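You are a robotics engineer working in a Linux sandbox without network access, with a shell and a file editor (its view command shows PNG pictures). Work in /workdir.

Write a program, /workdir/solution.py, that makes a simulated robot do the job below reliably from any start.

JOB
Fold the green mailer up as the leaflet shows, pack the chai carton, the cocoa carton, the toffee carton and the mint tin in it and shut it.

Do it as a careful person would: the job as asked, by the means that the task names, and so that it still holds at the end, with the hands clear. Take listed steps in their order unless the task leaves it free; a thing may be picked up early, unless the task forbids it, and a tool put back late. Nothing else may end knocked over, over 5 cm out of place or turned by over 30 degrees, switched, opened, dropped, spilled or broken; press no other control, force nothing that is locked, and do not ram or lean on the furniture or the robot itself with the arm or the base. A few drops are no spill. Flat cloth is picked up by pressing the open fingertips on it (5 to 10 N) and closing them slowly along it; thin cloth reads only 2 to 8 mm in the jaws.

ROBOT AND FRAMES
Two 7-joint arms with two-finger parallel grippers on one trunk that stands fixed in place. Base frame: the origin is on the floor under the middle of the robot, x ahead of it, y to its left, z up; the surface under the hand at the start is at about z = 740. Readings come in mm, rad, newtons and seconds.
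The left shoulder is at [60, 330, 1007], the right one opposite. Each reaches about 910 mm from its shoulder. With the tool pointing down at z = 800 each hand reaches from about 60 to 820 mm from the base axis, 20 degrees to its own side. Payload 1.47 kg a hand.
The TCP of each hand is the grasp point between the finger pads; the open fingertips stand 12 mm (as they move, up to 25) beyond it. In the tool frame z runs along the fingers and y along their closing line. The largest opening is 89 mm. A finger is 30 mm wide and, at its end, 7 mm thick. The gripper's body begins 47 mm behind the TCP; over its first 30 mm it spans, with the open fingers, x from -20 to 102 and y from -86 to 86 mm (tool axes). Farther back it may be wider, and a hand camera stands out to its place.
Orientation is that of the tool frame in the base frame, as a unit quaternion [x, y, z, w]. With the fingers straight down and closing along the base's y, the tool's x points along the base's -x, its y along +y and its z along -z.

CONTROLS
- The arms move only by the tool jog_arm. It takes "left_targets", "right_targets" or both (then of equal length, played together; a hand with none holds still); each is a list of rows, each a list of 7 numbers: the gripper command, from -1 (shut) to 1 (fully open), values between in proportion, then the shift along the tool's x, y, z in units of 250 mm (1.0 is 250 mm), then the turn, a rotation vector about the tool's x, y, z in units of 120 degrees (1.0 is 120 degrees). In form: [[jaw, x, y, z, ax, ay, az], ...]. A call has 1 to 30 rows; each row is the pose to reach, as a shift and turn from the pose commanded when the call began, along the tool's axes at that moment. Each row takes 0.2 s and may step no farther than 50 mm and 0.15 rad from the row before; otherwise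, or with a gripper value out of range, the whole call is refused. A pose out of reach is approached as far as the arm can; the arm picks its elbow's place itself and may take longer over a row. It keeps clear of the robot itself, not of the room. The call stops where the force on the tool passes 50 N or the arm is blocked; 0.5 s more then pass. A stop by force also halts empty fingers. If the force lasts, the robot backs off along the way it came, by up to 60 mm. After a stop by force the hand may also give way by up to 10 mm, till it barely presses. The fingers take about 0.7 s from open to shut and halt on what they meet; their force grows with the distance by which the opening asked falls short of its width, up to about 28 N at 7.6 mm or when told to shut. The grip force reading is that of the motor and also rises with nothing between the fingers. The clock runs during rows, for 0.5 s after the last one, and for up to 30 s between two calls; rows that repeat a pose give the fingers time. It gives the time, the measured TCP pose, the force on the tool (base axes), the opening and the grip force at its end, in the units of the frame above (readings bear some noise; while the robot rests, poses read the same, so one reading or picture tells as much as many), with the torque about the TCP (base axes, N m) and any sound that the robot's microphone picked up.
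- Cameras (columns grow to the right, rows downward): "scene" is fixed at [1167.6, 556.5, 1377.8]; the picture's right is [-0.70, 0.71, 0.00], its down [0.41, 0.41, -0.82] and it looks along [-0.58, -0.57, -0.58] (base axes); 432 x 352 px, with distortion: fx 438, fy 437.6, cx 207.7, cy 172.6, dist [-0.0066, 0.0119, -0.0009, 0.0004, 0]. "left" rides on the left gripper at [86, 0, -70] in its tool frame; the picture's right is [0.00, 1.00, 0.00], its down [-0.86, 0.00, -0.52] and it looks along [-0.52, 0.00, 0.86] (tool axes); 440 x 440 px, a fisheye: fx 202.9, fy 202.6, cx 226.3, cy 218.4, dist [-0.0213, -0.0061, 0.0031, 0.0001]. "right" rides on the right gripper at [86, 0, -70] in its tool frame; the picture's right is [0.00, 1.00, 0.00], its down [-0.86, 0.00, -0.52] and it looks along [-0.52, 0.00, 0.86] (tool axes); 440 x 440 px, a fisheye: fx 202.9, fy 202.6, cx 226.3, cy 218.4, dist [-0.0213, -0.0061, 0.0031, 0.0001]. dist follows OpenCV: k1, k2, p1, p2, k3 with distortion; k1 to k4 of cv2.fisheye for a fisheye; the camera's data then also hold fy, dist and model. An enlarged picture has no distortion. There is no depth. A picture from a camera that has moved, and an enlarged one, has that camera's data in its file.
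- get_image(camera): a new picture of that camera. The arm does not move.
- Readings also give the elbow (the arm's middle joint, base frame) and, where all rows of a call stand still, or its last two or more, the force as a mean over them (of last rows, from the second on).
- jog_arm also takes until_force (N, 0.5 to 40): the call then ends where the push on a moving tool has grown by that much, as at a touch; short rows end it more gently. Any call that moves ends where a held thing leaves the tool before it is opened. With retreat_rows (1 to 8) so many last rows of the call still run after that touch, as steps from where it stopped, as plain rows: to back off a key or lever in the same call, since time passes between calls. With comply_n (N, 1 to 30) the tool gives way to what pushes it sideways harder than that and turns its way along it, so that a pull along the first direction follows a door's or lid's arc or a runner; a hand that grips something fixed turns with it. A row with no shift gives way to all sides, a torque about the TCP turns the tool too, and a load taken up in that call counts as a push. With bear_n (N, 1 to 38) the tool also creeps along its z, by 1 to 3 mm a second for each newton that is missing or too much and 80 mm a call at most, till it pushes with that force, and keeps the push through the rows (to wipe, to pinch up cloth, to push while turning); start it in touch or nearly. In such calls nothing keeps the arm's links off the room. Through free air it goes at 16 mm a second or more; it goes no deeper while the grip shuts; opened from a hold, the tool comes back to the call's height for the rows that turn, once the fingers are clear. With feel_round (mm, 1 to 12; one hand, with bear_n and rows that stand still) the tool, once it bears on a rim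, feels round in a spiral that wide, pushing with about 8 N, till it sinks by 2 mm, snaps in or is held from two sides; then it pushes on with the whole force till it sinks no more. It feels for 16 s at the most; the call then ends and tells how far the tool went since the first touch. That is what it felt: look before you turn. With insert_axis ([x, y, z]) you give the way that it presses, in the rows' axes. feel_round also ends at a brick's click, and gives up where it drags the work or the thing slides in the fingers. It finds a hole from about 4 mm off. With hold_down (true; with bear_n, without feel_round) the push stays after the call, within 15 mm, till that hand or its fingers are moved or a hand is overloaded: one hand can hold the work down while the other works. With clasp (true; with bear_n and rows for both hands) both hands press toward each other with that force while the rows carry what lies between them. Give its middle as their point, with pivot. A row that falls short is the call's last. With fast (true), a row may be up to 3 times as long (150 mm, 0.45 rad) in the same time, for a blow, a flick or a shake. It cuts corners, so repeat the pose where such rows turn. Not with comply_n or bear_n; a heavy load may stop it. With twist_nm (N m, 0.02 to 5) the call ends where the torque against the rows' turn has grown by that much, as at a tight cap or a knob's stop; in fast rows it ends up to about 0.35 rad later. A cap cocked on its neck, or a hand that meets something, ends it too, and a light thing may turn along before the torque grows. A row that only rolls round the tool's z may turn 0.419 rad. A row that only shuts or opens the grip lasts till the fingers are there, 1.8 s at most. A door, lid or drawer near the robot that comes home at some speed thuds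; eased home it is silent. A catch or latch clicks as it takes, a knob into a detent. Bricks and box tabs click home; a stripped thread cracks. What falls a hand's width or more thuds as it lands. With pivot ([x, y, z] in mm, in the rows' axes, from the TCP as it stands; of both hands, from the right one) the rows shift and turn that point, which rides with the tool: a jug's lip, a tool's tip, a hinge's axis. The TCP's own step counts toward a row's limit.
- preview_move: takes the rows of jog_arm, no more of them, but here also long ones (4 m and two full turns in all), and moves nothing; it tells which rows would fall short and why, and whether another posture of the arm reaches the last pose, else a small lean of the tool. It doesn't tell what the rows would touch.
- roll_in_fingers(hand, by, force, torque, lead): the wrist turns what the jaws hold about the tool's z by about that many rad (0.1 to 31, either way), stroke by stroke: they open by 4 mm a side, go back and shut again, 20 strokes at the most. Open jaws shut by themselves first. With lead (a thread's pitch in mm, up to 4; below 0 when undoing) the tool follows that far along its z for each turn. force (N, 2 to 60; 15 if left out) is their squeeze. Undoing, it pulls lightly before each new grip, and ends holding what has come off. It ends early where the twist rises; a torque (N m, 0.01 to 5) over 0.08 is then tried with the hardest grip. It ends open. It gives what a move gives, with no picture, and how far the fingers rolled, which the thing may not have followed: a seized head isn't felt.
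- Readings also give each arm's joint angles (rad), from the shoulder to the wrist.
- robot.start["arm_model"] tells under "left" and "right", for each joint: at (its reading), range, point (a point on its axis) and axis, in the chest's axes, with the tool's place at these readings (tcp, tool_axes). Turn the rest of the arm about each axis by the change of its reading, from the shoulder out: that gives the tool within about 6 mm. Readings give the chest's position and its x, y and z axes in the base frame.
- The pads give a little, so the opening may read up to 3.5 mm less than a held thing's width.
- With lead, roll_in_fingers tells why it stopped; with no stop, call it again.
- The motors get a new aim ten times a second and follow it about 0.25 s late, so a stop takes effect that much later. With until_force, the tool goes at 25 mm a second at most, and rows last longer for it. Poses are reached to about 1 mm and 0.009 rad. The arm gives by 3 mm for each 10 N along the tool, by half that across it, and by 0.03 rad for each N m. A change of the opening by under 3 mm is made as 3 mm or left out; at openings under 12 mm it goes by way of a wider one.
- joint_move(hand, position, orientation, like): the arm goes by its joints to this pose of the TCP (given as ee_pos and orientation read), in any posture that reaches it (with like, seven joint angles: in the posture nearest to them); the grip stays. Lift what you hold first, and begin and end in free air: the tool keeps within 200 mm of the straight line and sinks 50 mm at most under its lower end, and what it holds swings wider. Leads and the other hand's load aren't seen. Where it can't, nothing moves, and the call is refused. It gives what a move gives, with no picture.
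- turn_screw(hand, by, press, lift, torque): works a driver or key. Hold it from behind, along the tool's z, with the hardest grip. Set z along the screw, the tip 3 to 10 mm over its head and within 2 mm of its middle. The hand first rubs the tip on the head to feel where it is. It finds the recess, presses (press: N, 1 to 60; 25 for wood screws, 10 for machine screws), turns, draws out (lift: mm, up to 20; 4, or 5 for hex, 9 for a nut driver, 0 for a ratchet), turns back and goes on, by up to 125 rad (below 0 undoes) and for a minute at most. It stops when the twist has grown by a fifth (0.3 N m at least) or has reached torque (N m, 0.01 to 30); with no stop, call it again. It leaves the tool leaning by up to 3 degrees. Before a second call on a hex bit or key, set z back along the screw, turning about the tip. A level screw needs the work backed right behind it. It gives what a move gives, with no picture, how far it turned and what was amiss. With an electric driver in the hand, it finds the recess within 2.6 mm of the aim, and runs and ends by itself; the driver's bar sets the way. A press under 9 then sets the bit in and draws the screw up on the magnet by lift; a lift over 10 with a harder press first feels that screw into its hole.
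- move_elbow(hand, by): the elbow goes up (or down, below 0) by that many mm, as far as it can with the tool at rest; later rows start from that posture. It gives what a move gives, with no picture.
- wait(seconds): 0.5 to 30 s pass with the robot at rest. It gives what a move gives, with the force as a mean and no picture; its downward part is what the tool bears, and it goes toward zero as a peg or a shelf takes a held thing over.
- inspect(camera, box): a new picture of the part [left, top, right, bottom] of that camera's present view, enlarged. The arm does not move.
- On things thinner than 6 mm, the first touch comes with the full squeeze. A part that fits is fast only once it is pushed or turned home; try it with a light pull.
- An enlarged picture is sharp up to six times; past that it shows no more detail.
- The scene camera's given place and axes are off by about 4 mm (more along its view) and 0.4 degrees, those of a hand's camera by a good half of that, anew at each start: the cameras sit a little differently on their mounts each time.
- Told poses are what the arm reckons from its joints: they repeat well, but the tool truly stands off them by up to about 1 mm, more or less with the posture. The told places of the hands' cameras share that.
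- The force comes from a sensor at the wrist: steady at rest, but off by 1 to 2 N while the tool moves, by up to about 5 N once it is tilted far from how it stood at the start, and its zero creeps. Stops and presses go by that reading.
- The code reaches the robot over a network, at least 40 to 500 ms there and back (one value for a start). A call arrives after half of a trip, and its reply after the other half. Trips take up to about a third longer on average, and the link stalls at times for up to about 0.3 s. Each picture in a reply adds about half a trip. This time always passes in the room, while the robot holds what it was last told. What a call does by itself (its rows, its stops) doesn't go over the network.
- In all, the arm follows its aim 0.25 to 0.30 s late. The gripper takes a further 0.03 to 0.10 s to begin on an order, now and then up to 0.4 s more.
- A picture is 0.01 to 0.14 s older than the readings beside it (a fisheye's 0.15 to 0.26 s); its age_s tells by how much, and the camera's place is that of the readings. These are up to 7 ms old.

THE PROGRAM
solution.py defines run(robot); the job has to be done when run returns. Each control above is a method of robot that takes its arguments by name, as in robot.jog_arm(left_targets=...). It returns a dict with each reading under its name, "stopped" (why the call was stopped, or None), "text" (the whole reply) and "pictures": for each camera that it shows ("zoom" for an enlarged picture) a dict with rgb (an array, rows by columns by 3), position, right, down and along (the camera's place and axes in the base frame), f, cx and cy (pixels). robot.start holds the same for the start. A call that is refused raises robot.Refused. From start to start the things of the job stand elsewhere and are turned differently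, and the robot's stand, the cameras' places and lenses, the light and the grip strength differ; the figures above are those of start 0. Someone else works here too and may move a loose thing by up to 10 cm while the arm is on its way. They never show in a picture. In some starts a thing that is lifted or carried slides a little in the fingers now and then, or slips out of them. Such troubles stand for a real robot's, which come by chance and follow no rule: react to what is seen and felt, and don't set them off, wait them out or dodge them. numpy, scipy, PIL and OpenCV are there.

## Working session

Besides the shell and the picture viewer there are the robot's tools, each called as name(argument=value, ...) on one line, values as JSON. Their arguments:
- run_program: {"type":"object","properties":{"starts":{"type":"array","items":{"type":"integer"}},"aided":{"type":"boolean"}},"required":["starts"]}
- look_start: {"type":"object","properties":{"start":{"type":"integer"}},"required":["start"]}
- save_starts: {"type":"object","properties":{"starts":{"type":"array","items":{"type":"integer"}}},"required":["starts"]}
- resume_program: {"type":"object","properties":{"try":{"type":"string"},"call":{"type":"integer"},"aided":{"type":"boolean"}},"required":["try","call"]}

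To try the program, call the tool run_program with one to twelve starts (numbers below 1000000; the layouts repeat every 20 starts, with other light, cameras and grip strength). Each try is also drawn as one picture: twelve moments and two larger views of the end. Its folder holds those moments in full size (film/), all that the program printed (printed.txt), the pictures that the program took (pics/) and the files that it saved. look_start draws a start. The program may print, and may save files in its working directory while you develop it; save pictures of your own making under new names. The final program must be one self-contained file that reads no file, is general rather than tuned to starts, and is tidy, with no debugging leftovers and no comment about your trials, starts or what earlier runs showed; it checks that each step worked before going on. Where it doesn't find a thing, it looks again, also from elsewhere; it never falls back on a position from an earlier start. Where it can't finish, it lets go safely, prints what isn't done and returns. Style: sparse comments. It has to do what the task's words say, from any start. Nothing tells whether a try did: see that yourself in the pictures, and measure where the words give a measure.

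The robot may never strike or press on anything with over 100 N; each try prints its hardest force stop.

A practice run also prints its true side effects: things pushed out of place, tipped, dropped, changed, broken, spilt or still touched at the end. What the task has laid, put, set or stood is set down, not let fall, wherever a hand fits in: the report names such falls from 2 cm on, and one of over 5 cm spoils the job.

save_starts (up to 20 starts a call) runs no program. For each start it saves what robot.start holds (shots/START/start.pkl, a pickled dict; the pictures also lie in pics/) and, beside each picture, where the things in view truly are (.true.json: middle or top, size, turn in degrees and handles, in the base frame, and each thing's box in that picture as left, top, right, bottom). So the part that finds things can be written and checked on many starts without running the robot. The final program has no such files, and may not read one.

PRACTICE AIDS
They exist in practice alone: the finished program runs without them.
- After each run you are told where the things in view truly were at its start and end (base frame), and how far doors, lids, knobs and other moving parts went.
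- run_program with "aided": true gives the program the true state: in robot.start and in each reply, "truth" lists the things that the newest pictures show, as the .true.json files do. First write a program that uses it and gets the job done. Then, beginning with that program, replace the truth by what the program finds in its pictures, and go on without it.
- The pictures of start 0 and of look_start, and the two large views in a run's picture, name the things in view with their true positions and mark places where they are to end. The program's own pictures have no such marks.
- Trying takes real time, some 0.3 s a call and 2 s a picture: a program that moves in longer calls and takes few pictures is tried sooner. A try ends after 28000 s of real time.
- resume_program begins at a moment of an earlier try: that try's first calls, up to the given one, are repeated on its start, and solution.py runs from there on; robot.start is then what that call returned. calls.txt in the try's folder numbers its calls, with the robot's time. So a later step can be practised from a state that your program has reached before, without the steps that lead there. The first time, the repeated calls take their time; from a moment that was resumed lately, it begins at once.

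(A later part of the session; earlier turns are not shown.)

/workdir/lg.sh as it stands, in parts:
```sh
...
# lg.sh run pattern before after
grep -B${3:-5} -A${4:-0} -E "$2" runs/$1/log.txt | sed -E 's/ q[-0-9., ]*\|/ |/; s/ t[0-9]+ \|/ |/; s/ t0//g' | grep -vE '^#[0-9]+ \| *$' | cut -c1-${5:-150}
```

run_program(starts=[122,121,124,126,133,125,129,136], aided=true)

```text
start 122: the program ran to its end; ended at 766 s after 401 calls; force stops 0; side effects: none; picture: runs/034_start122/film.png
truly, at the start (base frame, mm): green mailer middle [559.0, -13.0, 741.0], turned 175.0 degrees; chai carton middle [789.0, 96.0, 751.0], turned 172.0 degrees; green mailer inside top [558.0, -17.0, 743.0], turned 175.0 degrees; cocoa carton middle [823.0, -92.0, 750.0], turned 50.0 degrees; toffee carton middle [806.0, -215.0, 750.0], turned -107.0 degrees; mint tin middle [719.0, -179.0, 749.0], turned 124.0 degrees; leaflet middle [565.0, -434.0, 873.0], turned 178.0 degrees; green mailer tuck flap middle [538.0, -247.0, 741.0], turned to -0.0 degrees (shut 90.0, open 0.0); green mailer front wall middle [566.0, 67.0, 741.0], turned to 0.0 degrees (shut 90.0, open 0.0); green mailer right lid wing middle [447.0, -164.0, 741.0], turned to 0.0 degrees (shut 90.0, open 0.0); green mailer lid middle [545.0, -172.0, 741.0], turned to -0.0 degrees (shut 90.0, open 0.0); green mailer left front ear middle [673.0, 56.0, 741.0], turned to -0.0 degrees (shut 90.0, open 0.0); green mailer right front ear middle [459.0, 75.0, 741.0], turned to -0.0 degrees (shut 90.0, open 0.0); green mailer right back ear middle [445.0, -83.0, 741.0], turned to 0.0 degrees (shut 90.0, open 0.0); green mailer left lid wing middle [643.0, -181.0, 741.0], turned to 0.0 degrees (shut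 90.0, open 0.0); green mailer back wall middle [552.0, -94.0, 741.0], turned to -0.0 degrees (shut 90.0, open 0.0)
truly, at the end (base frame, mm): green mailer middle [486.0, 16.0, 741.0], turned 90.0 degrees; green mailer right wall top middle [486.0, 101.0, 800.0], turned to 83.8 degrees (shut 90.0, open 0.0); leaflet middle [565.0, -434.0, 873.0], turned 178.0 degrees; green mailer right front ear middle [516.0, 101.0, 769.0], turned to 89.4 degrees (shut 90.0, open 0.0); green mailer right outer wall middle [486.0, 105.0, 771.0], turned to 89.5 degrees (shut 90.0, open 0.0); green mailer right lid wing middle [486.0, 92.0, 777.0], turned to 93.4 degrees (shut 90.0, open 0.0); green mailer right inner wall middle [486.0, 98.0, 772.0], turned to 95.5 degrees (shut 90.0, open 0.0); green mailer lid middle [486.0, 16.0, 798.0], turned to 90.5 degrees (shut 90.0, open 0.0); green mailer tuck flap middle [535.0, 16.0, 771.0], turned to 89.1 degrees (shut 90.0, open 0.0); green mailer front wall middle [538.0, 16.0, 770.0], turned to 89.3 degrees (shut 90.0, open 0.0); green mailer back wall middle [435.0, 16.0, 771.0], turned to 91.1 degrees (shut 90.0, open 0.0); green mailer left wall top middle [486.0, -69.0, 800.0], turned to 80.1 degrees (shut 90.0, open 0.0); green mailer left lid wing middle [486.0, -59.0, 777.0], turned to 95.7 degrees (shut 90.0, open 0.0); green mailer left inner wall middle [486.0, -65.0, 772.0], turned to 99.1 degrees (shut 90.0, open 0.0); green mailer left outer wall middle [486.0, -72.0, 771.0], turned to 89.6 degrees (shut 90.0, open 0.0)
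truly, parts that move: green mailer tuck flap turns from 90 (shut) to 0 (open) degrees: -0 at the start, -0.9 to 123.4 on the way, 89.1 at the end; green mailer front wall turns from 90 (shut) to 0 (open) degrees: 0 at the start, -0.1 to 148.5 on the way, 89.3 at the end; green mailer right lid wing turns from 90 (shut) to 0 (open) degrees: 0 at the start, 0 to 162 on the way, 93.4 at the end; green mailer lid turns from 90 (shut) to 0 (open) degrees: -0 at the start, -0.7 to 90.6 on the way, 90.5 at the end; green mailer left front ear turns from 90 (shut) to 0 (open) degrees: -0 at the start, -27.8 to 156.7 on the way, 89.4 at the end; green mailer right front ear turns from 90 (shut) to 0 (open) degrees: -0 at the start, -27.8 to 162.4 on the way, 89.4 at the end; green mailer right back ear turns from 90 (shut) to 0 (open) degrees: 0 at the start, -0.7 to 157 on the way, 89.4 at the end; green mailer left lid wing turns from 90 (shut) to 0 (open) degrees: 0 at the start, 0 to 166.8 on the way, 95.7 at the end

start 121: the program ran to its end; ended at 618 s after 419 calls; force stops 0; side effects: none; picture: runs/034_start121/film.png
truly, at the start (base frame, mm): green mailer middle [497.0, 28.0, 741.0], turned 155.0 degrees; chai carton middle [798.0, 111.0, 751.0], turned -144.0 degrees; green mailer inside top [495.0, 24.0, 743.0], turned 155.0 degrees; cocoa carton middle [688.0, 152.0, 750.0], turned 146.0 degrees; toffee carton middle [766.0, -128.0, 750.0], turned 83.0 degrees; mint tin middle [798.0, 31.0, 749.0], turned 78.0 degrees; leaflet middle [554.0, -332.0, 873.0], turned -175.0 degrees; green mailer tuck flap middle [396.0, -184.0, 741.0], turned to -0.0 degrees (shut 90.0, open 0.0); green mailer lid middle [428.0, -116.0, 741.0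], turned to -0.0 degrees (shut 90.0, open 0.0); green mailer left lid wing middle [517.0, -158.0, 741.0], turned to 0.0 degrees (shut 90.0, open 0.0); green mailer right front ear middle [434.0, 146.0, 741.0], turned to -0.0 degrees (shut 90.0, open 0.0); green mailer right lid wing middle [340.0, -74.0, 741.0], turned to 0.0 degrees (shut 90.0, open 0.0); green mailer back wall middle [462.0, -45.0, 741.0], turned to -0.0 degrees (shut 90.0, open 0.0); green mailer left back ear middle [560.0, -90.0, 741.0], turned to 0.0 degrees (shut 90.0, open 0.0); green mailer right wall top middle [362.0, 92.0, 741.0], turned to -0.0 degrees (shut 90.0, open 0.0); green mailer right inner wall middle [333.0, 106.0, 741.0], turned to -0.0 degrees (shut 90.0, open 0.0)
truly, at the end (base frame, mm): green mailer middle [469.0, 114.0, 741.0], turned 90.0 degrees; green mailer right wall top middle [469.0, 199.0, 800.0], turned to 82.6 degrees (shut 90.0, open 0.0); leaflet middle [554.0, -332.0, 873.0], turned -175.0 degrees; green mailer right front ear middle [499.0, 199.0, 769.0], turned to 89.4 degrees (shut 90.0, open 0.0); green mailer right outer wall middle [469.0, 202.0, 771.0], turned to 89.6 degrees (shut 90.0, open 0.0); green mailer right lid wing middle [469.0, 189.0, 777.0], turned to 95.1 degrees (shut 90.0, open 0.0); green mailer right inner wall middle [469.0, 195.0, 772.0], turned to 96.6 degrees (shut 90.0, open 0.0); green mailer lid middle [469.0, 114.0, 798.0], turned to 90.4 degrees (shut 90.0, open 0.0); green mailer tuck flap middle [518.0, 114.0, 771.0], turned to 89.2 degrees (shut 90.0, open 0.0); green mailer front wall middle [521.0, 114.0, 770.0], turned to 89.3 degrees (shut 90.0, open 0.0); green mailer back wall middle [418.0, 114.0, 771.0],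 turned to 91.1 degrees (shut 90.0, open 0.0); green mailer left wall top middle [469.0, 28.0, 800.0], turned to 79.7 degrees (shut 90.0, open 0.0); green mailer left lid wing middle [468.0, 38.0, 777.0], turned to 93.6 degrees (shut 90.0, open 0.0); green mailer left front ear middle [498.0, 28.0, 769.0], turned to 89.4 degrees (shut 90.0, open 0.0); green mailer left inner wall middle [469.0, 32.0, 773.0], turned to 99.4 degrees (shut 90.0, open 0.0); green mailer left outer wall middle [469.0, 25.0, 771.0], turned to 89.6 degrees (shut 90.0, open 0.0)
truly, parts that move: green mailer tuck flap turns from 90 (shut) to 0 (open) degrees: -0 at the start, -0 to 122.4 on the way, 89.2 at the end; green mailer lid turns from 90 (shut) to 0 (open) degrees: -0 at the start, -0.8 to 90.4 on the way, 90.4 at the end; green mailer left lid wing turns from 90 (shut) to 0 (open) degrees: 0 at the start, 0 to 162.3 on the way, 93.6 at the end; green mailer right front ear turns from 90 (shut) to 0 (open) degrees: -0 at the start, -27.8 to 161 on the way, 89.4 at the end; green mailer right lid wing turns from 90 (shut) to 0 (open) degrees: 0 at the start, 0 to 165.1 on the way, 95.1 at the end; green mailer back wall turns from 90 (shut) to 0 (open) degrees: -0 at the start, -0 to 136.3 on the way, 91.1 at the end; green mailer left back ear turns from 90 (shut) to 0 (open) degrees: 0 at the start, -1.4 to 158.4 on the way, 89.5 at the end; green mailer right wall top turns from 90 (shut) to 0 (open) degrees: -0 at the start, -1.2 to 99.3 on the way, 82.6 at the end

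start 124: the program ran to its end; ended at 695 s after 440 calls; force stops 0; side effects: none; picture: runs/034_start124/film.png
truly, at the start (base frame, mm): green mailer middle [506.0, 83.0, 741.0], turned 177.0 degrees; chai carton middle [814.0, 161.0, 751.0], turned 113.0 degrees; green mailer inside top [505.0, 79.0, 743.0], turned 177.0 degrees; cocoa carton middle [710.0, -47.0, 750.0], turned 23.0 degrees; toffee carton middle [791.0, -142.0, 750.0], turned 22.0 degrees; mint tin middle [798.0, 66.0, 749.0], turned 85.0 degrees; leaflet middle [541.0, -317.0, 873.0], turned -179.0 degrees; green mailer left front ear middle [617.0, 156.0, 741.0], turned to -0.0 degrees (shut 90.0, open 0.0); green mailer tuck flap middle [494.0, -152.0, 741.0], turned to -0.0 degrees (shut 90.0, open 0.0); green mailer front wall middle [509.0, 163.0, 741.0], turned to 0.0 degrees (shut 90.0, open 0.0); green mailer right lid wing middle [400.0, -72.0, 741.0], turned to 0.0 degrees (shut 90.0, open 0.0); green mailer lid middle [498.0, -77.0, 741.0], turned to -0.0 degrees (shut 90.0, open 0.0); green mailer left outer wall middle [623.0, 77.0, 741.0], turned to -0.0 degrees (shut 90.0, open 0.0); green mailer left wall top middle [655.0, 75.0, 741.0], turned to -0.0 degrees (shut 90.0, open 0.0); green mailer right back ear middle [394.0, 9.0, 741.0], turned to 0.0 degrees (shut 90.0, open 0.0); green mailer left inner wall middle [687.0, 74.0, 741.0], turned to -0.0 degrees (shut 90.0, open 0.0)
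truly, at the end (base frame, mm): green mailer middle [472.0, 111.0, 741.0], turned 90.0 degrees; green mailer right wall top middle [472.0, 197.0, 800.0], turned to 81.4 degrees (shut 90.0, open 0.0); leaflet middle [541.0, -317.0, 873.0], turned -179.0 degrees; green mailer right front ear middle [502.0, 196.0, 769.0], turned to 89.4 degrees (shut 90.0, open 0.0); green mailer right outer wall middle [472.0, 200.0, 771.0], turned to 89.6 degrees (shut 90.0, open 0.0); green mailer right inner wall middle [472.0, 193.0, 772.0], turned to 97.8 degrees (shut 90.0, open 0.0); green mailer right lid wing middle [471.0, 187.0, 777.0], turned to 95.0 degrees (shut 90.0, open 0.0); green mailer lid middle [472.0, 111.0, 798.0], turned to 91.1 degrees (shut 90.0, open 0.0); green mailer front wall middle [524.0, 111.0, 770.0], turned to 89.3 degrees (shut 90.0, open 0.0); green mailer tuck flap middle [521.0, 111.0, 770.0], turned to 88.5 degrees (shut 90.0, open 0.0); green mailer back wall middle [421.0, 111.0, 771.0], turned to 91.1 degrees (shut 90.0, open 0.0); green mailer left wall top middle [472.0, 26.0, 800.0], turned to 79.5 degrees (shut 90.0, open 0.0); green mailer left inner wall middle [472.0, 30.0, 773.0], turned to 99.7 degrees (shut 90.0, open 0.0); green mailer left outer wall middle [472.0, 23.0, 771.0], turned to 89.6 degrees (shut 90.0, open 0.0)
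truly, parts that move: green mailer left front ear turns from 90 (shut) to 0 (open) degrees: -0 at the start, -33.1 to 166.4 on the way, 89.5 at the end; green mailer tuck flap turns from 90 (shut) to 0 (open) degrees: -0 at the start, -0 to 122.5 on the way, 88.5 at the end; green mailer front wall turns from 90 (shut) to 0 (open) degrees: 0 at the start, -0.1 to 148.1 on the way, 89.3 at the end; green mailer right lid wing turns from 90 (shut) to 0 (open) degrees: 0 at the start, 0 to 164.6 on the way, 95 at the end; green mailer lid turns from 90 (shut) to 0 (open) degrees: -0 at the start, -1.3 to 91.1 on the way, 91.1 at the end; green mailer left outer wall turns from 90 (shut) to 0 (open) degrees: -0 at the start, -0 to 90.5 on the way, 89.6 at the end; green mailer left wall top turns from 90 (shut) to 0 (open) degrees: -0 at the start, -0 to 88.8 on the way, 79.5 at the end; green mailer right back ear turns from 90 (shut) to 0 (open) degrees: 0 at the start, -1.1 to 156 on the way, 89.4 at the end

start 126: the program ran to its end; ended at 687 s after 399 calls; force stops 0; side effects: none; picture: runs/034_start126/film.png
truly, at the start (base frame, mm): green mailer middle [487.0, 80.0, 741.0], turned 138.0 degrees; chai carton middle [740.0, 167.0, 751.0], turned 54.0 degrees; green mailer inside top [484.0, 77.0, 743.0], turned 138.0 degrees; cocoa carton middle [757.0, -4.0, 750.0], turned 4.0 degrees; toffee carton middle [649.0, -152.0, 750.0], turned -141.0 degrees; mint tin middle [730.0, -114.0, 749.0], turned 166.0 degrees; green mailer right front ear middle [461.0, 211.0, 741.0], turned to -0.0 degrees (shut 90.0, open 0.0); green mailer right outer wall middle [400.0, 159.0, 741.0], turned to -0.0 degrees (shut 90.0, open 0.0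); green mailer front wall middle [541.0, 140.0, 741.0], turned to 0.0 degrees (shut 90.0, open 0.0); green mailer right wall top middle [376.0, 181.0, 741.0], turned to -0.0 degrees (shut 90.0, open 0.0); green mailer right inner wall middle [353.0, 202.0, 741.0], turned to -0.0 degrees (shut 90.0, open 0.0); green mailer right back ear middle [354.0, 94.0, 741.0], turned to 0.0 degrees (shut 90.0, open 0.0); green mailer left front ear middle [620.0, 67.0, 741.0], turned to -0.0 degrees (shut 90.0, open 0.0); green mailer back wall middle [433.0, 21.0, 741.0], turned to -0.0 degrees (shut 90.0, open 0.0); green mailer tuck flap middle [329.0, -93.0, 741.0], turned to -0.0 degrees (shut 90.0, open 0.0); green mailer lid middle [380.0, -38.0, 741.0], turned to -0.0 degrees (shut 90.0, open 0.0)
truly, at the end (base frame, mm): green mailer middle [470.0, 115.0, 741.0], turned 89.0 degrees; green mailer right wall top middle [472.0, 200.0, 800.0], turned to 81.1 degrees (shut 90.0, open 0.0); leaflet middle [546.0, -329.0, 873.0], turned -174.0 degrees; green mailer right front ear middle [501.0, 199.0, 769.0], turned to 89.4 degrees (shut 90.0, open 0.0); green mailer right outer wall middle [472.0, 203.0, 771.0], turned to 89.6 degrees (shut 90.0, open 0.0); green mailer right inner wall middle [472.0, 196.0, 772.0], turned to 98.1 degrees (shut 90.0, open 0.0); green mailer right lid wing middle [471.0, 190.0, 776.0], turned to 94.8 degrees (shut 90.0, open 0.0); green mailer lid middle [470.0, 115.0, 797.0], turned to 91.1 degrees (shut 90.0, open 0.0); green mailer front wall middle [522.0, 114.0, 770.0], turned to 89.2 degrees (shut 90.0, open 0.0); green mailer tuck flap middle [519.0, 114.0, 770.0], turned to 88.4 degrees (shut 90.0, open 0.0); green mailer back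 wall middle [420.0, 115.0, 771.0], turned to 91.2 degrees (shut 90.0, open 0.0); green mailer left wall top middle [469.0, 29.0, 800.0], turned to 81.0 degrees (shut 90.0, open 0.0); green mailer left inner wall middle [469.0, 33.0, 772.0], turned to 98.2 degrees (shut 90.0, open 0.0); green mailer left outer wall middle [469.0, 26.0, 771.0], turned to 89.6 degrees (shut 90.0, open 0.0)
truly, parts that move: green mailer right front ear turns from 90 (shut) to 0 (open) degrees: -0 at the start, -27.8 to 160.4 on the way, 89.4 at the end; green mailer right outer wall turns from 90 (shut) to 0 (open) degrees: -0 at the start, -4.1 to 90.5 on the way, 89.6 at the end; green mailer front wall turns from 90 (shut) to 0 (open) degrees: 0 at the start, 0 to 148.4 on the way, 89.2 at the end; green mailer right wall top turns from 90 (shut) to 0 (open) degrees: -0 at the start, -1.2 to 99.3 on the way, 81.1 at the end; green mailer right inner wall turns from 90 (shut) to 0 (open) degrees: -0 at the start, -0.9 to 108.5 on the way, 98.1 at the end; green mailer right back ear turns from 90 (shut) to 0 (open) degrees: 0 at the start, -1.3 to 156.7 on the way, 89.4 at the end; green mailer left front ear turns from 90 (shut) to 0 (open) degrees: -0 at the start, -27.8 to 156.4 on the way, 89.4 at the end; green mailer back wall turns from 90 (shut) to 0 (open) degrees: -0 at the start, -0 to 136.7 on the way, 91.2 at the end

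start 133: the program ran to its end; ended at 615 s after 387 calls; force stops 0; side effects: none; picture: runs/034_start133/film.png
truly, at the start (base frame, mm): green mailer middle [500.0, 158.0, 741.0], turned -178.0 degrees; chai carton middle [818.0, 134.0, 751.0], turned -131.0 degrees; green mailer inside top [500.0, 154.0, 743.0], turned -178.0 degrees; cocoa carton middle [671.0, -167.0, 750.0], turned -156.0 degrees; toffee carton middle [842.0, -145.0, 750.0], turned -173.0 degrees; mint tin middle [718.0, 16.0, 749.0], turned 24.0 degrees; green mailer front wall middle [497.0, 238.0, 741.0], turned to -0.0 degrees (shut 90.0, open 0.0); green mailer left front ear middle [604.0, 242.0, 741.0], turned to -0.0 degrees (shut 90.0, open 0.0); green mailer left outer wall middle [617.0, 163.0, 741.0], turned to -0.0 degrees (shut 90.0, open 0.0); green mailer left wall top middle [650.0, 164.0, 741.0], turned to -0.0 degrees (shut 90.0, open 0.0); green mailer left inner wall middle [681.0, 166.0, 741.0], turned to -0.0 degrees (shut 90.0, open 0.0); green mailer back wall middle [503.0, 78.0, 741.0], turned to -0.0 degrees (shut 90.0, open 0.0); green mailer right front ear middle [389.0, 233.0, 741.0], turned to -0.0 degrees (shut 90.0, open 0.0); green mailer left back ear middle [611.0, 84.0, 741.0], turned to 0.0 degrees (shut 90.0, open 0.0); green mailer right outer wall middle [383.0, 153.0, 741.0], turned to -0.0 degrees (shut 90.0, open 0.0); green mailer tuck flap middle [510.0, -76.0, 741.0], turned to -0.0 degrees (shut 90.0, open 0.0)
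truly, at the end (base frame, mm): green mailer middle [469.0, 116.0, 741.0], turned 90.0 degrees; leaflet middle [597.0, -337.0, 873.0], turned 177.0 degrees; green mailer right wall top middle [469.0, 201.0, 800.0], turned to 80.1 degrees (shut 90.0, open 0.0); green mailer right front ear middle [498.0, 201.0, 769.0], turned to 89.4 degrees (shut 90.0, open 0.0); green mailer right outer wall middle [469.0, 204.0, 771.0], turned to 89.6 degrees (shut 90.0, open 0.0); green mailer right lid wing middle [469.0, 192.0, 778.0], turned to 93.1 degrees (shut 90.0, open 0.0); green mailer right inner wall middle [469.0, 197.0, 772.0], turned to 99.1 degrees (shut 90.0, open 0.0); green mailer lid middle [468.0, 116.0, 799.0], turned to 89.6 degrees (shut 90.0, open 0.0); green mailer tuck flap middle [518.0, 116.0, 773.0], turned to 90.0 degrees (shut 90.0, open 0.0); green mailer front wall middle [521.0, 116.0, 770.0], turned to 89.2 degrees (shut 90.0, open 0.0); green mailer back wall middle [418.0, 116.0, 771.0], turned to 91.1 degrees (shut 90.0, open 0.0); green mailer left wall top middle [468.0, 31.0, 800.0], turned to 79.7 degrees (shut 90.0, open 0.0); green mailer left lid wing middle [468.0, 40.0, 778.0], turned to 93.1 degrees (shut 90.0, open 0.0); green mailer left inner wall middle [468.0, 35.0, 773.0], turned to 99.4 degrees (shut 90.0, open 0.0); green mailer left outer wall middle [468.0, 27.0, 771.0], turned to 89.6 degrees (shut 90.0, open 0.0)
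truly, parts that move: green mailer front wall turns from 90 (shut) to 0 (open) degrees: -0 at the start, -0 to 148.5 on the way, 89.2 at the end; green mailer left front ear turns from 90 (shut) to 0 (open) degrees: -0 at the start, -27.8 to 155.4 on the way, 89.4 at the end; green mailer left outer wall turns from 90 (shut) to 0 (open) degrees: -0 at the start, -0.1 to 90.5 on the way, 89.6 at the end; green mailer left wall top turns from 90 (shut) to 0 (open) degrees: -0 at the start, -0 to 93.6 on the way, 79.7 at the end; green mailer left inner wall turns from 90 (shut) to 0 (open) degrees: -0 at the start, -0 to 108.2 on the way, 99.4 at the end; green mailer back wall turns from 90 (shut) to 0 (open) degrees: -0 at the start, -0 to 136.6 on the way, 91.1 at the end; green mailer right front ear turns from 90 (shut) to 0 (open) degrees: -0 at the start, -27.8 to 159.7 on the way, 89.4 at the end; green mailer left back ear turns from 90 (shut) to 0 (open) degrees: 0 at the start, -1.4 to 157.7 on the way, 89.5 at the end

start 125: the program ran to its end; ended at 761 s after 427 calls; force stops 0; side effects: none; picture: runs/034_start125/film.png
truly, at the start (base frame, mm): green mailer middle [476.0, 83.0, 741.0], turned 175.0 degrees; chai carton middle [761.0, -144.0, 751.0], turned -167.0 degrees; green mailer inside top [475.0, 79.0, 743.0], turned 175.0 degrees; cocoa carton middle [780.0, 99.0, 750.0], turned -168.0 degrees; toffee carton middle [676.0, -38.0, 750.0], turned 179.0 degrees; mint tin middle [890.0, -154.0, 749.0], turned -101.0 degrees; green mailer front wall middle [483.0, 163.0, 741.0], turned to 0.0 degrees (shut 90.0, open 0.0); green mailer right front ear middle [376.0, 171.0, 741.0], turned to -0.0 degrees (shut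 90.0, open 0.0); leaflet middle [510.0, -322.0, 873.0], turned -180.0 degrees; green mailer left front ear middle [590.0, 152.0, 741.0], turned to -0.0 degrees (shut 90.0, open 0.0); green mailer right outer wall middle [359.0, 94.0, 741.0], turned to -0.0 degrees (shut 90.0, open 0.0); green mailer tuck flap middle [454.0, -151.0, 741.0], turned to -0.0 degrees (shut 90.0, open 0.0); green mailer right wall top middle [326.0, 97.0, 741.0], turned to -0.0 degrees (shut 90.0, open 0.0); green mailer right inner wall middle [295.0, 99.0, 741.0], turned to -0.0 degrees (shut 90.0, open 0.0); green mailer lid middle [461.0, -76.0, 741.0], turned to -0.0 degrees (shut 90.0, open 0.0); green mailer right lid wing middle [363.0, -67.0, 741.0], turned to 0.0 degrees (shut 90.0, open 0.0)
truly, at the end (base frame, mm): green mailer middle [469.0, 110.0, 741.0], turned 90.0 degrees; green mailer right wall top middle [469.0, 195.0, 800.0], turned to 81.6 degrees (shut 90.0, open 0.0); leaflet middle [510.0, -322.0, 873.0], turned -180.0 degrees; green mailer right front ear middle [498.0, 195.0, 769.0], turned to 89.4 degrees (shut 90.0, open 0.0); green mailer right outer wall middle [469.0, 199.0, 771.0], turned to 89.6 degrees (shut 90.0, open 0.0); green mailer right inner wall middle [469.0, 191.0, 772.0], turned to 97.6 degrees (shut 90.0, open 0.0); green mailer right lid wing middle [468.0, 185.0, 776.0], turned to 95.6 degrees (shut 90.0, open 0.0); green mailer lid middle [469.0, 110.0, 797.0], turned to 91.4 degrees (shut 90.0, open 0.0); green mailer front wall middle [521.0, 110.0, 770.0], turned to 89.3 degrees (shut 90.0, open 0.0); green mailer tuck flap middle [518.0, 110.0, 770.0], turned to 88.1 degrees (shut 90.0, open 0.0); green mailer back wall middle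 [418.0, 110.0, 771.0], turned to 91.1 degrees (shut 90.0, open 0.0); green mailer left wall top middle [470.0, 25.0, 800.0], turned to 80.7 degrees (shut 90.0, open 0.0); green mailer left inner wall middle [470.0, 29.0, 772.0], turned to 98.5 degrees (shut 90.0, open 0.0); green mailer left outer wall middle [470.0, 21.0, 771.0], turned to 89.6 degrees (shut 90.0, open 0.0)
truly, parts that move: green mailer front wall turns from 90 (shut) to 0 (open) degrees: 0 at the start, -0.1 to 148.3 on the way, 89.3 at the end; green mailer right front ear turns from 90 (shut) to 0 (open) degrees: -0 at the start, -27.8 to 159.6 on the way, 89.4 at the end; green mailer left front ear turns from 90 (shut) to 0 (open) degrees: -0 at the start, -27.8 to 157.7 on the way, 89.4 at the end; green mailer right outer wall turns from 90 (shut) to 0 (open) degrees: -0 at the start, -4 to 90.5 on the way, 89.6 at the end; green mailer tuck flap turns from 90 (shut) to 0 (open) degrees: -0 at the start, -0 to 123.4 on the way, 88.1 at the end; green mailer right wall top turns from 90 (shut) to 0 (open) degrees: -0 at the start, -1.2 to 99.3 on the way, 81.6 at the end; green mailer right inner wall turns from 90 (shut) to 0 (open) degrees: -0 at the start, -0.8 to 108.8 on the way, 97.6 at the end; green mailer lid turns from 90 (shut) to 0 (open) degrees: -0 at the start, -0.9 to 91.5 on the way, 91.4 at the end

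start 129: the program ran to its end; ended at 869 s after 453 calls; force stops 0; side effects: none; picture: runs/034_start129/film.png
truly, at the start (base frame, mm): green mailer middle [508.0, -51.0, 741.0], turned 26.0 degrees; chai carton middle [821.0, 71.0, 751.0], turned 111.0 degrees; green mailer inside top [506.0, -47.0, 743.0], turned 26.0 degrees; cocoa carton middle [814.0, -291.0, 750.0], turned -136.0 degrees; toffee carton middle [774.0, -83.0, 750.0], turned -56.0 degrees; mint tin middle [766.0, -209.0, 749.0], turned -36.0 degrees; green mailer lid middle [437.0, 92.0, 741.0], turned to -0.0 degrees (shut 90.0, open 0.0); green mailer tuck flap middle [404.0, 160.0, 741.0], turned to -0.0 degrees (shut 90.0, open 0.0); green mailer right lid wing middle [526.0, 136.0, 741.0], turned to 0.0 degrees (shut 90.0, open 0.0); green mailer back wall middle [472.0, 22.0, 741.0], turned to -0.0 degrees (shut 90.0, open 0.0); green mailer left lid wing middle [349.0, 49.0, 741.0], turned to 0.0 degrees (shut 90.0, open 0.0); green mailer right back ear middle [569.0, 67.0, 741.0], turned to 0.0 degrees (shut 90.0, open 0.0); green mailer left back ear middle [376.0, -27.0, 741.0], turned to 0.0 degrees (shut 90.0, open 0.0); leaflet middle [509.0, -394.0, 873.0], turned -175.0 degrees; green mailer left front ear middle [446.0, -169.0, 741.0], turned to -0.0 degrees (shut 90.0, open 0.0); green mailer left wall top middle [373.0, -117.0, 741.0], turned to -0.0 degrees (shut 90.0, open 0.0)
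truly, at the end (base frame, mm): green mailer middle [484.0, 15.0, 741.0], turned 90.0 degrees; green mailer right wall top middle [485.0, 100.0, 800.0], turned to 82.9 degrees (shut 90.0, open 0.0); green mailer right front ear middle [514.0, 100.0, 769.0], turned to 89.4 degrees (shut 90.0, open 0.0); leaflet middle [509.0, -394.0, 873.0], turned -175.0 degrees; green mailer right outer wall middle [485.0, 104.0, 771.0], turned to 89.6 degrees (shut 90.0, open 0.0); green mailer right lid wing middle [484.0, 90.0, 777.0], turned to 94.9 degrees (shut 90.0, open 0.0); green mailer right inner wall middle [485.0, 97.0, 772.0], turned to 96.3 degrees (shut 90.0, open 0.0); green mailer lid middle [484.0, 15.0, 798.0], turned to 90.7 degrees (shut 90.0, open 0.0); green mailer tuck flap middle [533.0, 15.0, 771.0], turned to 88.9 degrees (shut 90.0, open 0.0); green mailer front wall middle [536.0, 15.0, 770.0], turned to 89.3 degrees (shut 90.0, open 0.0); green mailer back wall middle [433.0, 16.0, 771.0], turned to 91.1 degrees (shut 90.0, open 0.0); green mailer left wall top middle [484.0, -70.0, 800.0], turned to 79.8 degrees (shut 90.0, open 0.0); green mailer left lid wing middle [483.0, -60.0, 777.0], turned to 94.3 degrees (shut 90.0, open 0.0); green mailer left inner wall middle [484.0, -66.0, 773.0], turned to 99.4 degrees (shut 90.0, open 0.0); green mailer left outer wall middle [484.0, -73.0, 771.0], turned to 89.6 degrees (shut 90.0, open 0.0)
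truly, parts that move: green mailer lid turns from 90 (shut) to 0 (open) degrees: -0 at the start, -1 to 90.7 on the way, 90.7 at the end; green mailer tuck flap turns from 90 (shut) to 0 (open) degrees: -0 at the start, -0.4 to 123.3 on the way, 88.9 at the end; green mailer right lid wing turns from 90 (shut) to 0 (open) degrees: 0 at the start, 0 to 164.1 on the way, 94.9 at the end; green mailer back wall turns from 90 (shut) to 0 (open) degrees: -0 at the start, -0 to 136.1 on the way, 91.1 at the end; green mailer left lid wing turns from 90 (shut) to 0 (open) degrees: 0 at the start, 0 to 163.2 on the way, 94.3 at the end; green mailer right back ear turns from 90 (shut) to 0 (open) degrees: 0 at the start, -0.5 to 155.8 on the way, 89.4 at the end; green mailer left back ear turns from 90 (shut) to 0 (open) degrees: 0 at the start, -1.4 to 154 on the way, 89.5 at the end; green mailer left front ear turns from 90 (shut) to 0 (open) degrees: -0 at the start, -27.8 to 158.4 on the way, 89.4 at the end

start 136: the program ran to its end; ended at 898 s after 458 calls; force stops 0; side effects: none; picture: runs/034_start136/film.png
truly, at the start (base frame, mm): green mailer middle [623.0, 38.0, 741.0], turned 101.0 degrees; chai carton middle [850.0, 76.0, 751.0], turned 135.0 degrees; green mailer inside top [619.0, 37.0, 743.0], turned 101.0 degrees; cocoa carton middle [792.0, -52.0, 750.0], turned -126.0 degrees; toffee carton middle [923.0, 232.0, 750.0], turned -65.0 degrees; mint tin middle [860.0, -184.0, 749.0], turned 154.0 degrees; green mailer right inner wall middle [588.0, 216.0, 741.0], turned to -0.0 degrees (shut 90.0, open 0.0); green mailer right back ear middle [524.0, 128.0, 741.0], turned to 0.0 degrees (shut 90.0, open 0.0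); green mailer right wall top middle [594.0, 185.0, 741.0], turned to -0.0 degrees (shut 90.0, open 0.0); green mailer right lid wing middle [447.0, 103.0, 741.0], turned to 0.0 degrees (shut 90.0, open 0.0); green mailer right outer wall middle [600.0, 153.0, 741.0], turned to -0.0 degrees (shut 90.0, open 0.0); leaflet middle [588.0, -276.0, 873.0], turned 177.0 degrees; green mailer right front ear middle [680.0, 158.0, 741.0], turned to -0.0 degrees (shut 90.0, open 0.0); green mailer back wall middle [543.0, 22.0, 741.0], turned to -0.0 degrees (shut 90.0, open 0.0); green mailer lid middle [466.0, 7.0, 741.0], turned to -0.0 degrees (shut 90.0, open 0.0); green mailer left lid wing middle [485.0, -89.0, 741.0], turned to 0.0 degrees (shut 90.0, open 0.0)
truly, at the end (base frame, mm): green mailer middle [467.0, 132.0, 741.0], turned 88.0 degrees; leaflet middle [588.0, -276.0, 873.0], turned 177.0 degrees; green mailer right wall top middle [470.0, 217.0, 799.0], turned to 92.6 degrees (shut 90.0, open 0.0); green mailer right front ear middle [499.0, 216.0, 769.0], turned to 89.4 degrees (shut 90.0, open 0.0); green mailer right outer wall middle [470.0, 221.0, 771.0], turned to 89.5 degrees (shut 90.0, open 0.0); green mailer right lid wing middle [469.0, 207.0, 777.0], turned to 94.8 degrees (shut 90.0, open 0.0); green mailer right inner wall middle [470.0, 214.0, 771.0], turned to 86.7 degrees (shut 90.0, open 0.0); green mailer lid middle [467.0, 132.0, 798.0], turned to 90.9 degrees (shut 90.0, open 0.0); green mailer front wall middle [519.0, 130.0, 770.0], turned to 89.2 degrees (shut 90.0, open 0.0); green mailer tuck flap middle [516.0, 131.0, 770.0], turned to 88.7 degrees (shut 90.0, open 0.0); green mailer back wall middle [416.0, 134.0, 771.0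], turned to 91.1 degrees (shut 90.0, open 0.0); green mailer left wall top middle [464.0, 47.0, 800.0], turned to 81.1 degrees (shut 90.0, open 0.0); green mailer left front ear middle [494.0, 46.0, 769.0], turned to 89.4 degrees (shut 90.0, open 0.0); green mailer left inner wall middle [465.0, 51.0, 772.0], turned to 98.1 degrees (shut 90.0, open 0.0)
truly, parts that move: green mailer right inner wall turns from 90 (shut) to 0 (open) degrees: -0 at the start, -0.9 to 100.9 on the way, 86.7 at the end; green mailer right back ear turns from 90 (shut) to 0 (open) degrees: 0 at the start, -0.9 to 155.6 on the way, 89.4 at the end; green mailer right wall top turns from 90 (shut) to 0 (open) degrees: -0 at the start, -1.3 to 99.1 on the way, 92.6 at the end; green mailer right lid wing turns from 90 (shut) to 0 (open) degrees: 0 at the start, 0 to 164 on the way, 94.8 at the end; green mailer right outer wall turns from 90 (shut) to 0 (open) degrees: -0 at the start, -4.2 to 90.5 on the way, 89.5 at the end; green mailer right front ear turns from 90 (shut) to 0 (open) degrees: -0 at the start, -27.8 to 161.2 on the way, 89.4 at the end; green mailer back wall turns from 90 (shut) to 0 (open) degrees: -0 at the start, -0.2 to 136.4 on the way, 91.1 at the end; green mailer lid turns from 90 (shut) to 0 (open) degrees: -0 at the start, -2.1 to 90.9 on the way, 90.9 at the end
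```

```bash
cd /workdir && cp -r src dev/src_034; grep -E 'retry|FAILED|Not done' runs/034*/log.txt | cut -c10-100; for r in 136 133; do sed -n '/STEP fold_left/,/STEP pack/p' runs/034_start$r/log.txt > /tmp/x.txt; grep -B9 -A4 click /tmp/x.txt | sed -E 's/ q[-0-9., ]*\|/ |/; s/ t[0-9]+ \|/ |/; s/ t0//g; s/ T[-0-9,]+//g; s/\|R[^|]*//' | cut -c1-120; echo; done; grep -o 'rwt=[0-9]*' runs/034_start136/log.txt | tr '\n' ' '
```

```text
start121/log.txt:retry the mint tin has been moved
start125/log.txt:retry the toffee carton has been moved
start129/log.txt:retry the toffee carton has been moved
  BEND ('front ear', 1) 90
#177 |L 267,-7,189 o55 | rfe=93  
#178 |   
#179 |L 172,-8,-77 o55 F0,-1,-0 |   
#180 |L 80,-7,64 o56 F3,-1,1 | M -3,0,2 91 riw=12 row=90 rwt=33  
#181 |L 71,-7,23 o37 F-2,-0,0 | M -0,1,2 91 riw=44 rwt=99  
#182 |L 83,-7,24 o16 F-3,-0,-0 | rfe=89 riw=95 rwt=75  
#183 |L 85,-7,23 o10 F-2,-0,0 | riw=101 rwt=80  
#184 |L 84,-8,23 o10 F-1,4,10 |   
#185 |L F-1,5,16 |   ['heard: click']
#186 |L 85,-8,23 o36 | riw=98  
#187 |L 84,-7,132 o36 F-0,1,-0 |   
#188 |L 200,-101,269 o89 F1,-1,-0 |   
#189 |   

#123 |L F0,7,15 |   
#124 |L 85,-8,20 o13 F1,4,16 | rwt=71  
#125 |L 86,-9,15 o11 F1,-0,10 | riw=108  
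#126 |L 86,-9,12 o11 F1,-0,9 |   
#127 |L 85,-9,9 o11 F1,0,9 |   
#128 |L 85,-10,5 o11 F1,-1,10 |   
#129 |L 85,-10,5 o14 F-1,0,0 |   
#130 |L 84,-8,22 o14 |   
#131 |L 85,-8,22 o10 F2,-0,-0 |   
#132 |L 85,-8,21 o10 F2,-0,3 | riw=101 rwt=80  ['heard: click']
#133 |L 85,-9,21 o36 F-1,0,-0 |   
#134 |L 85,-7,131 o36 F-1,0,-0 |   
#135 |L 201,-100,269 o89 |   
#136 |   

rwt=33 rwt=99 rwt=75 rwt=80 rwt=81 rwt=81 rwt=94 rwt=93 rwt=93 
```

```bash
cd /workdir && wc -l src/*.py && cat mk.sh
```

```text
  230 src/a_core.py
  323 src/b_eyes.py
  176 src/c_grips.py
  514 src/d_job.py
   18 src/e_run.py
 1261 total
#!/bin/bash
# mk.sh experiment.py : sources + debug hooks + experiment -> solution.py
cd /workdir; cat src/*.py dev/dbg.py $1 > solution.py; python3 -m py_compile solution.py
```

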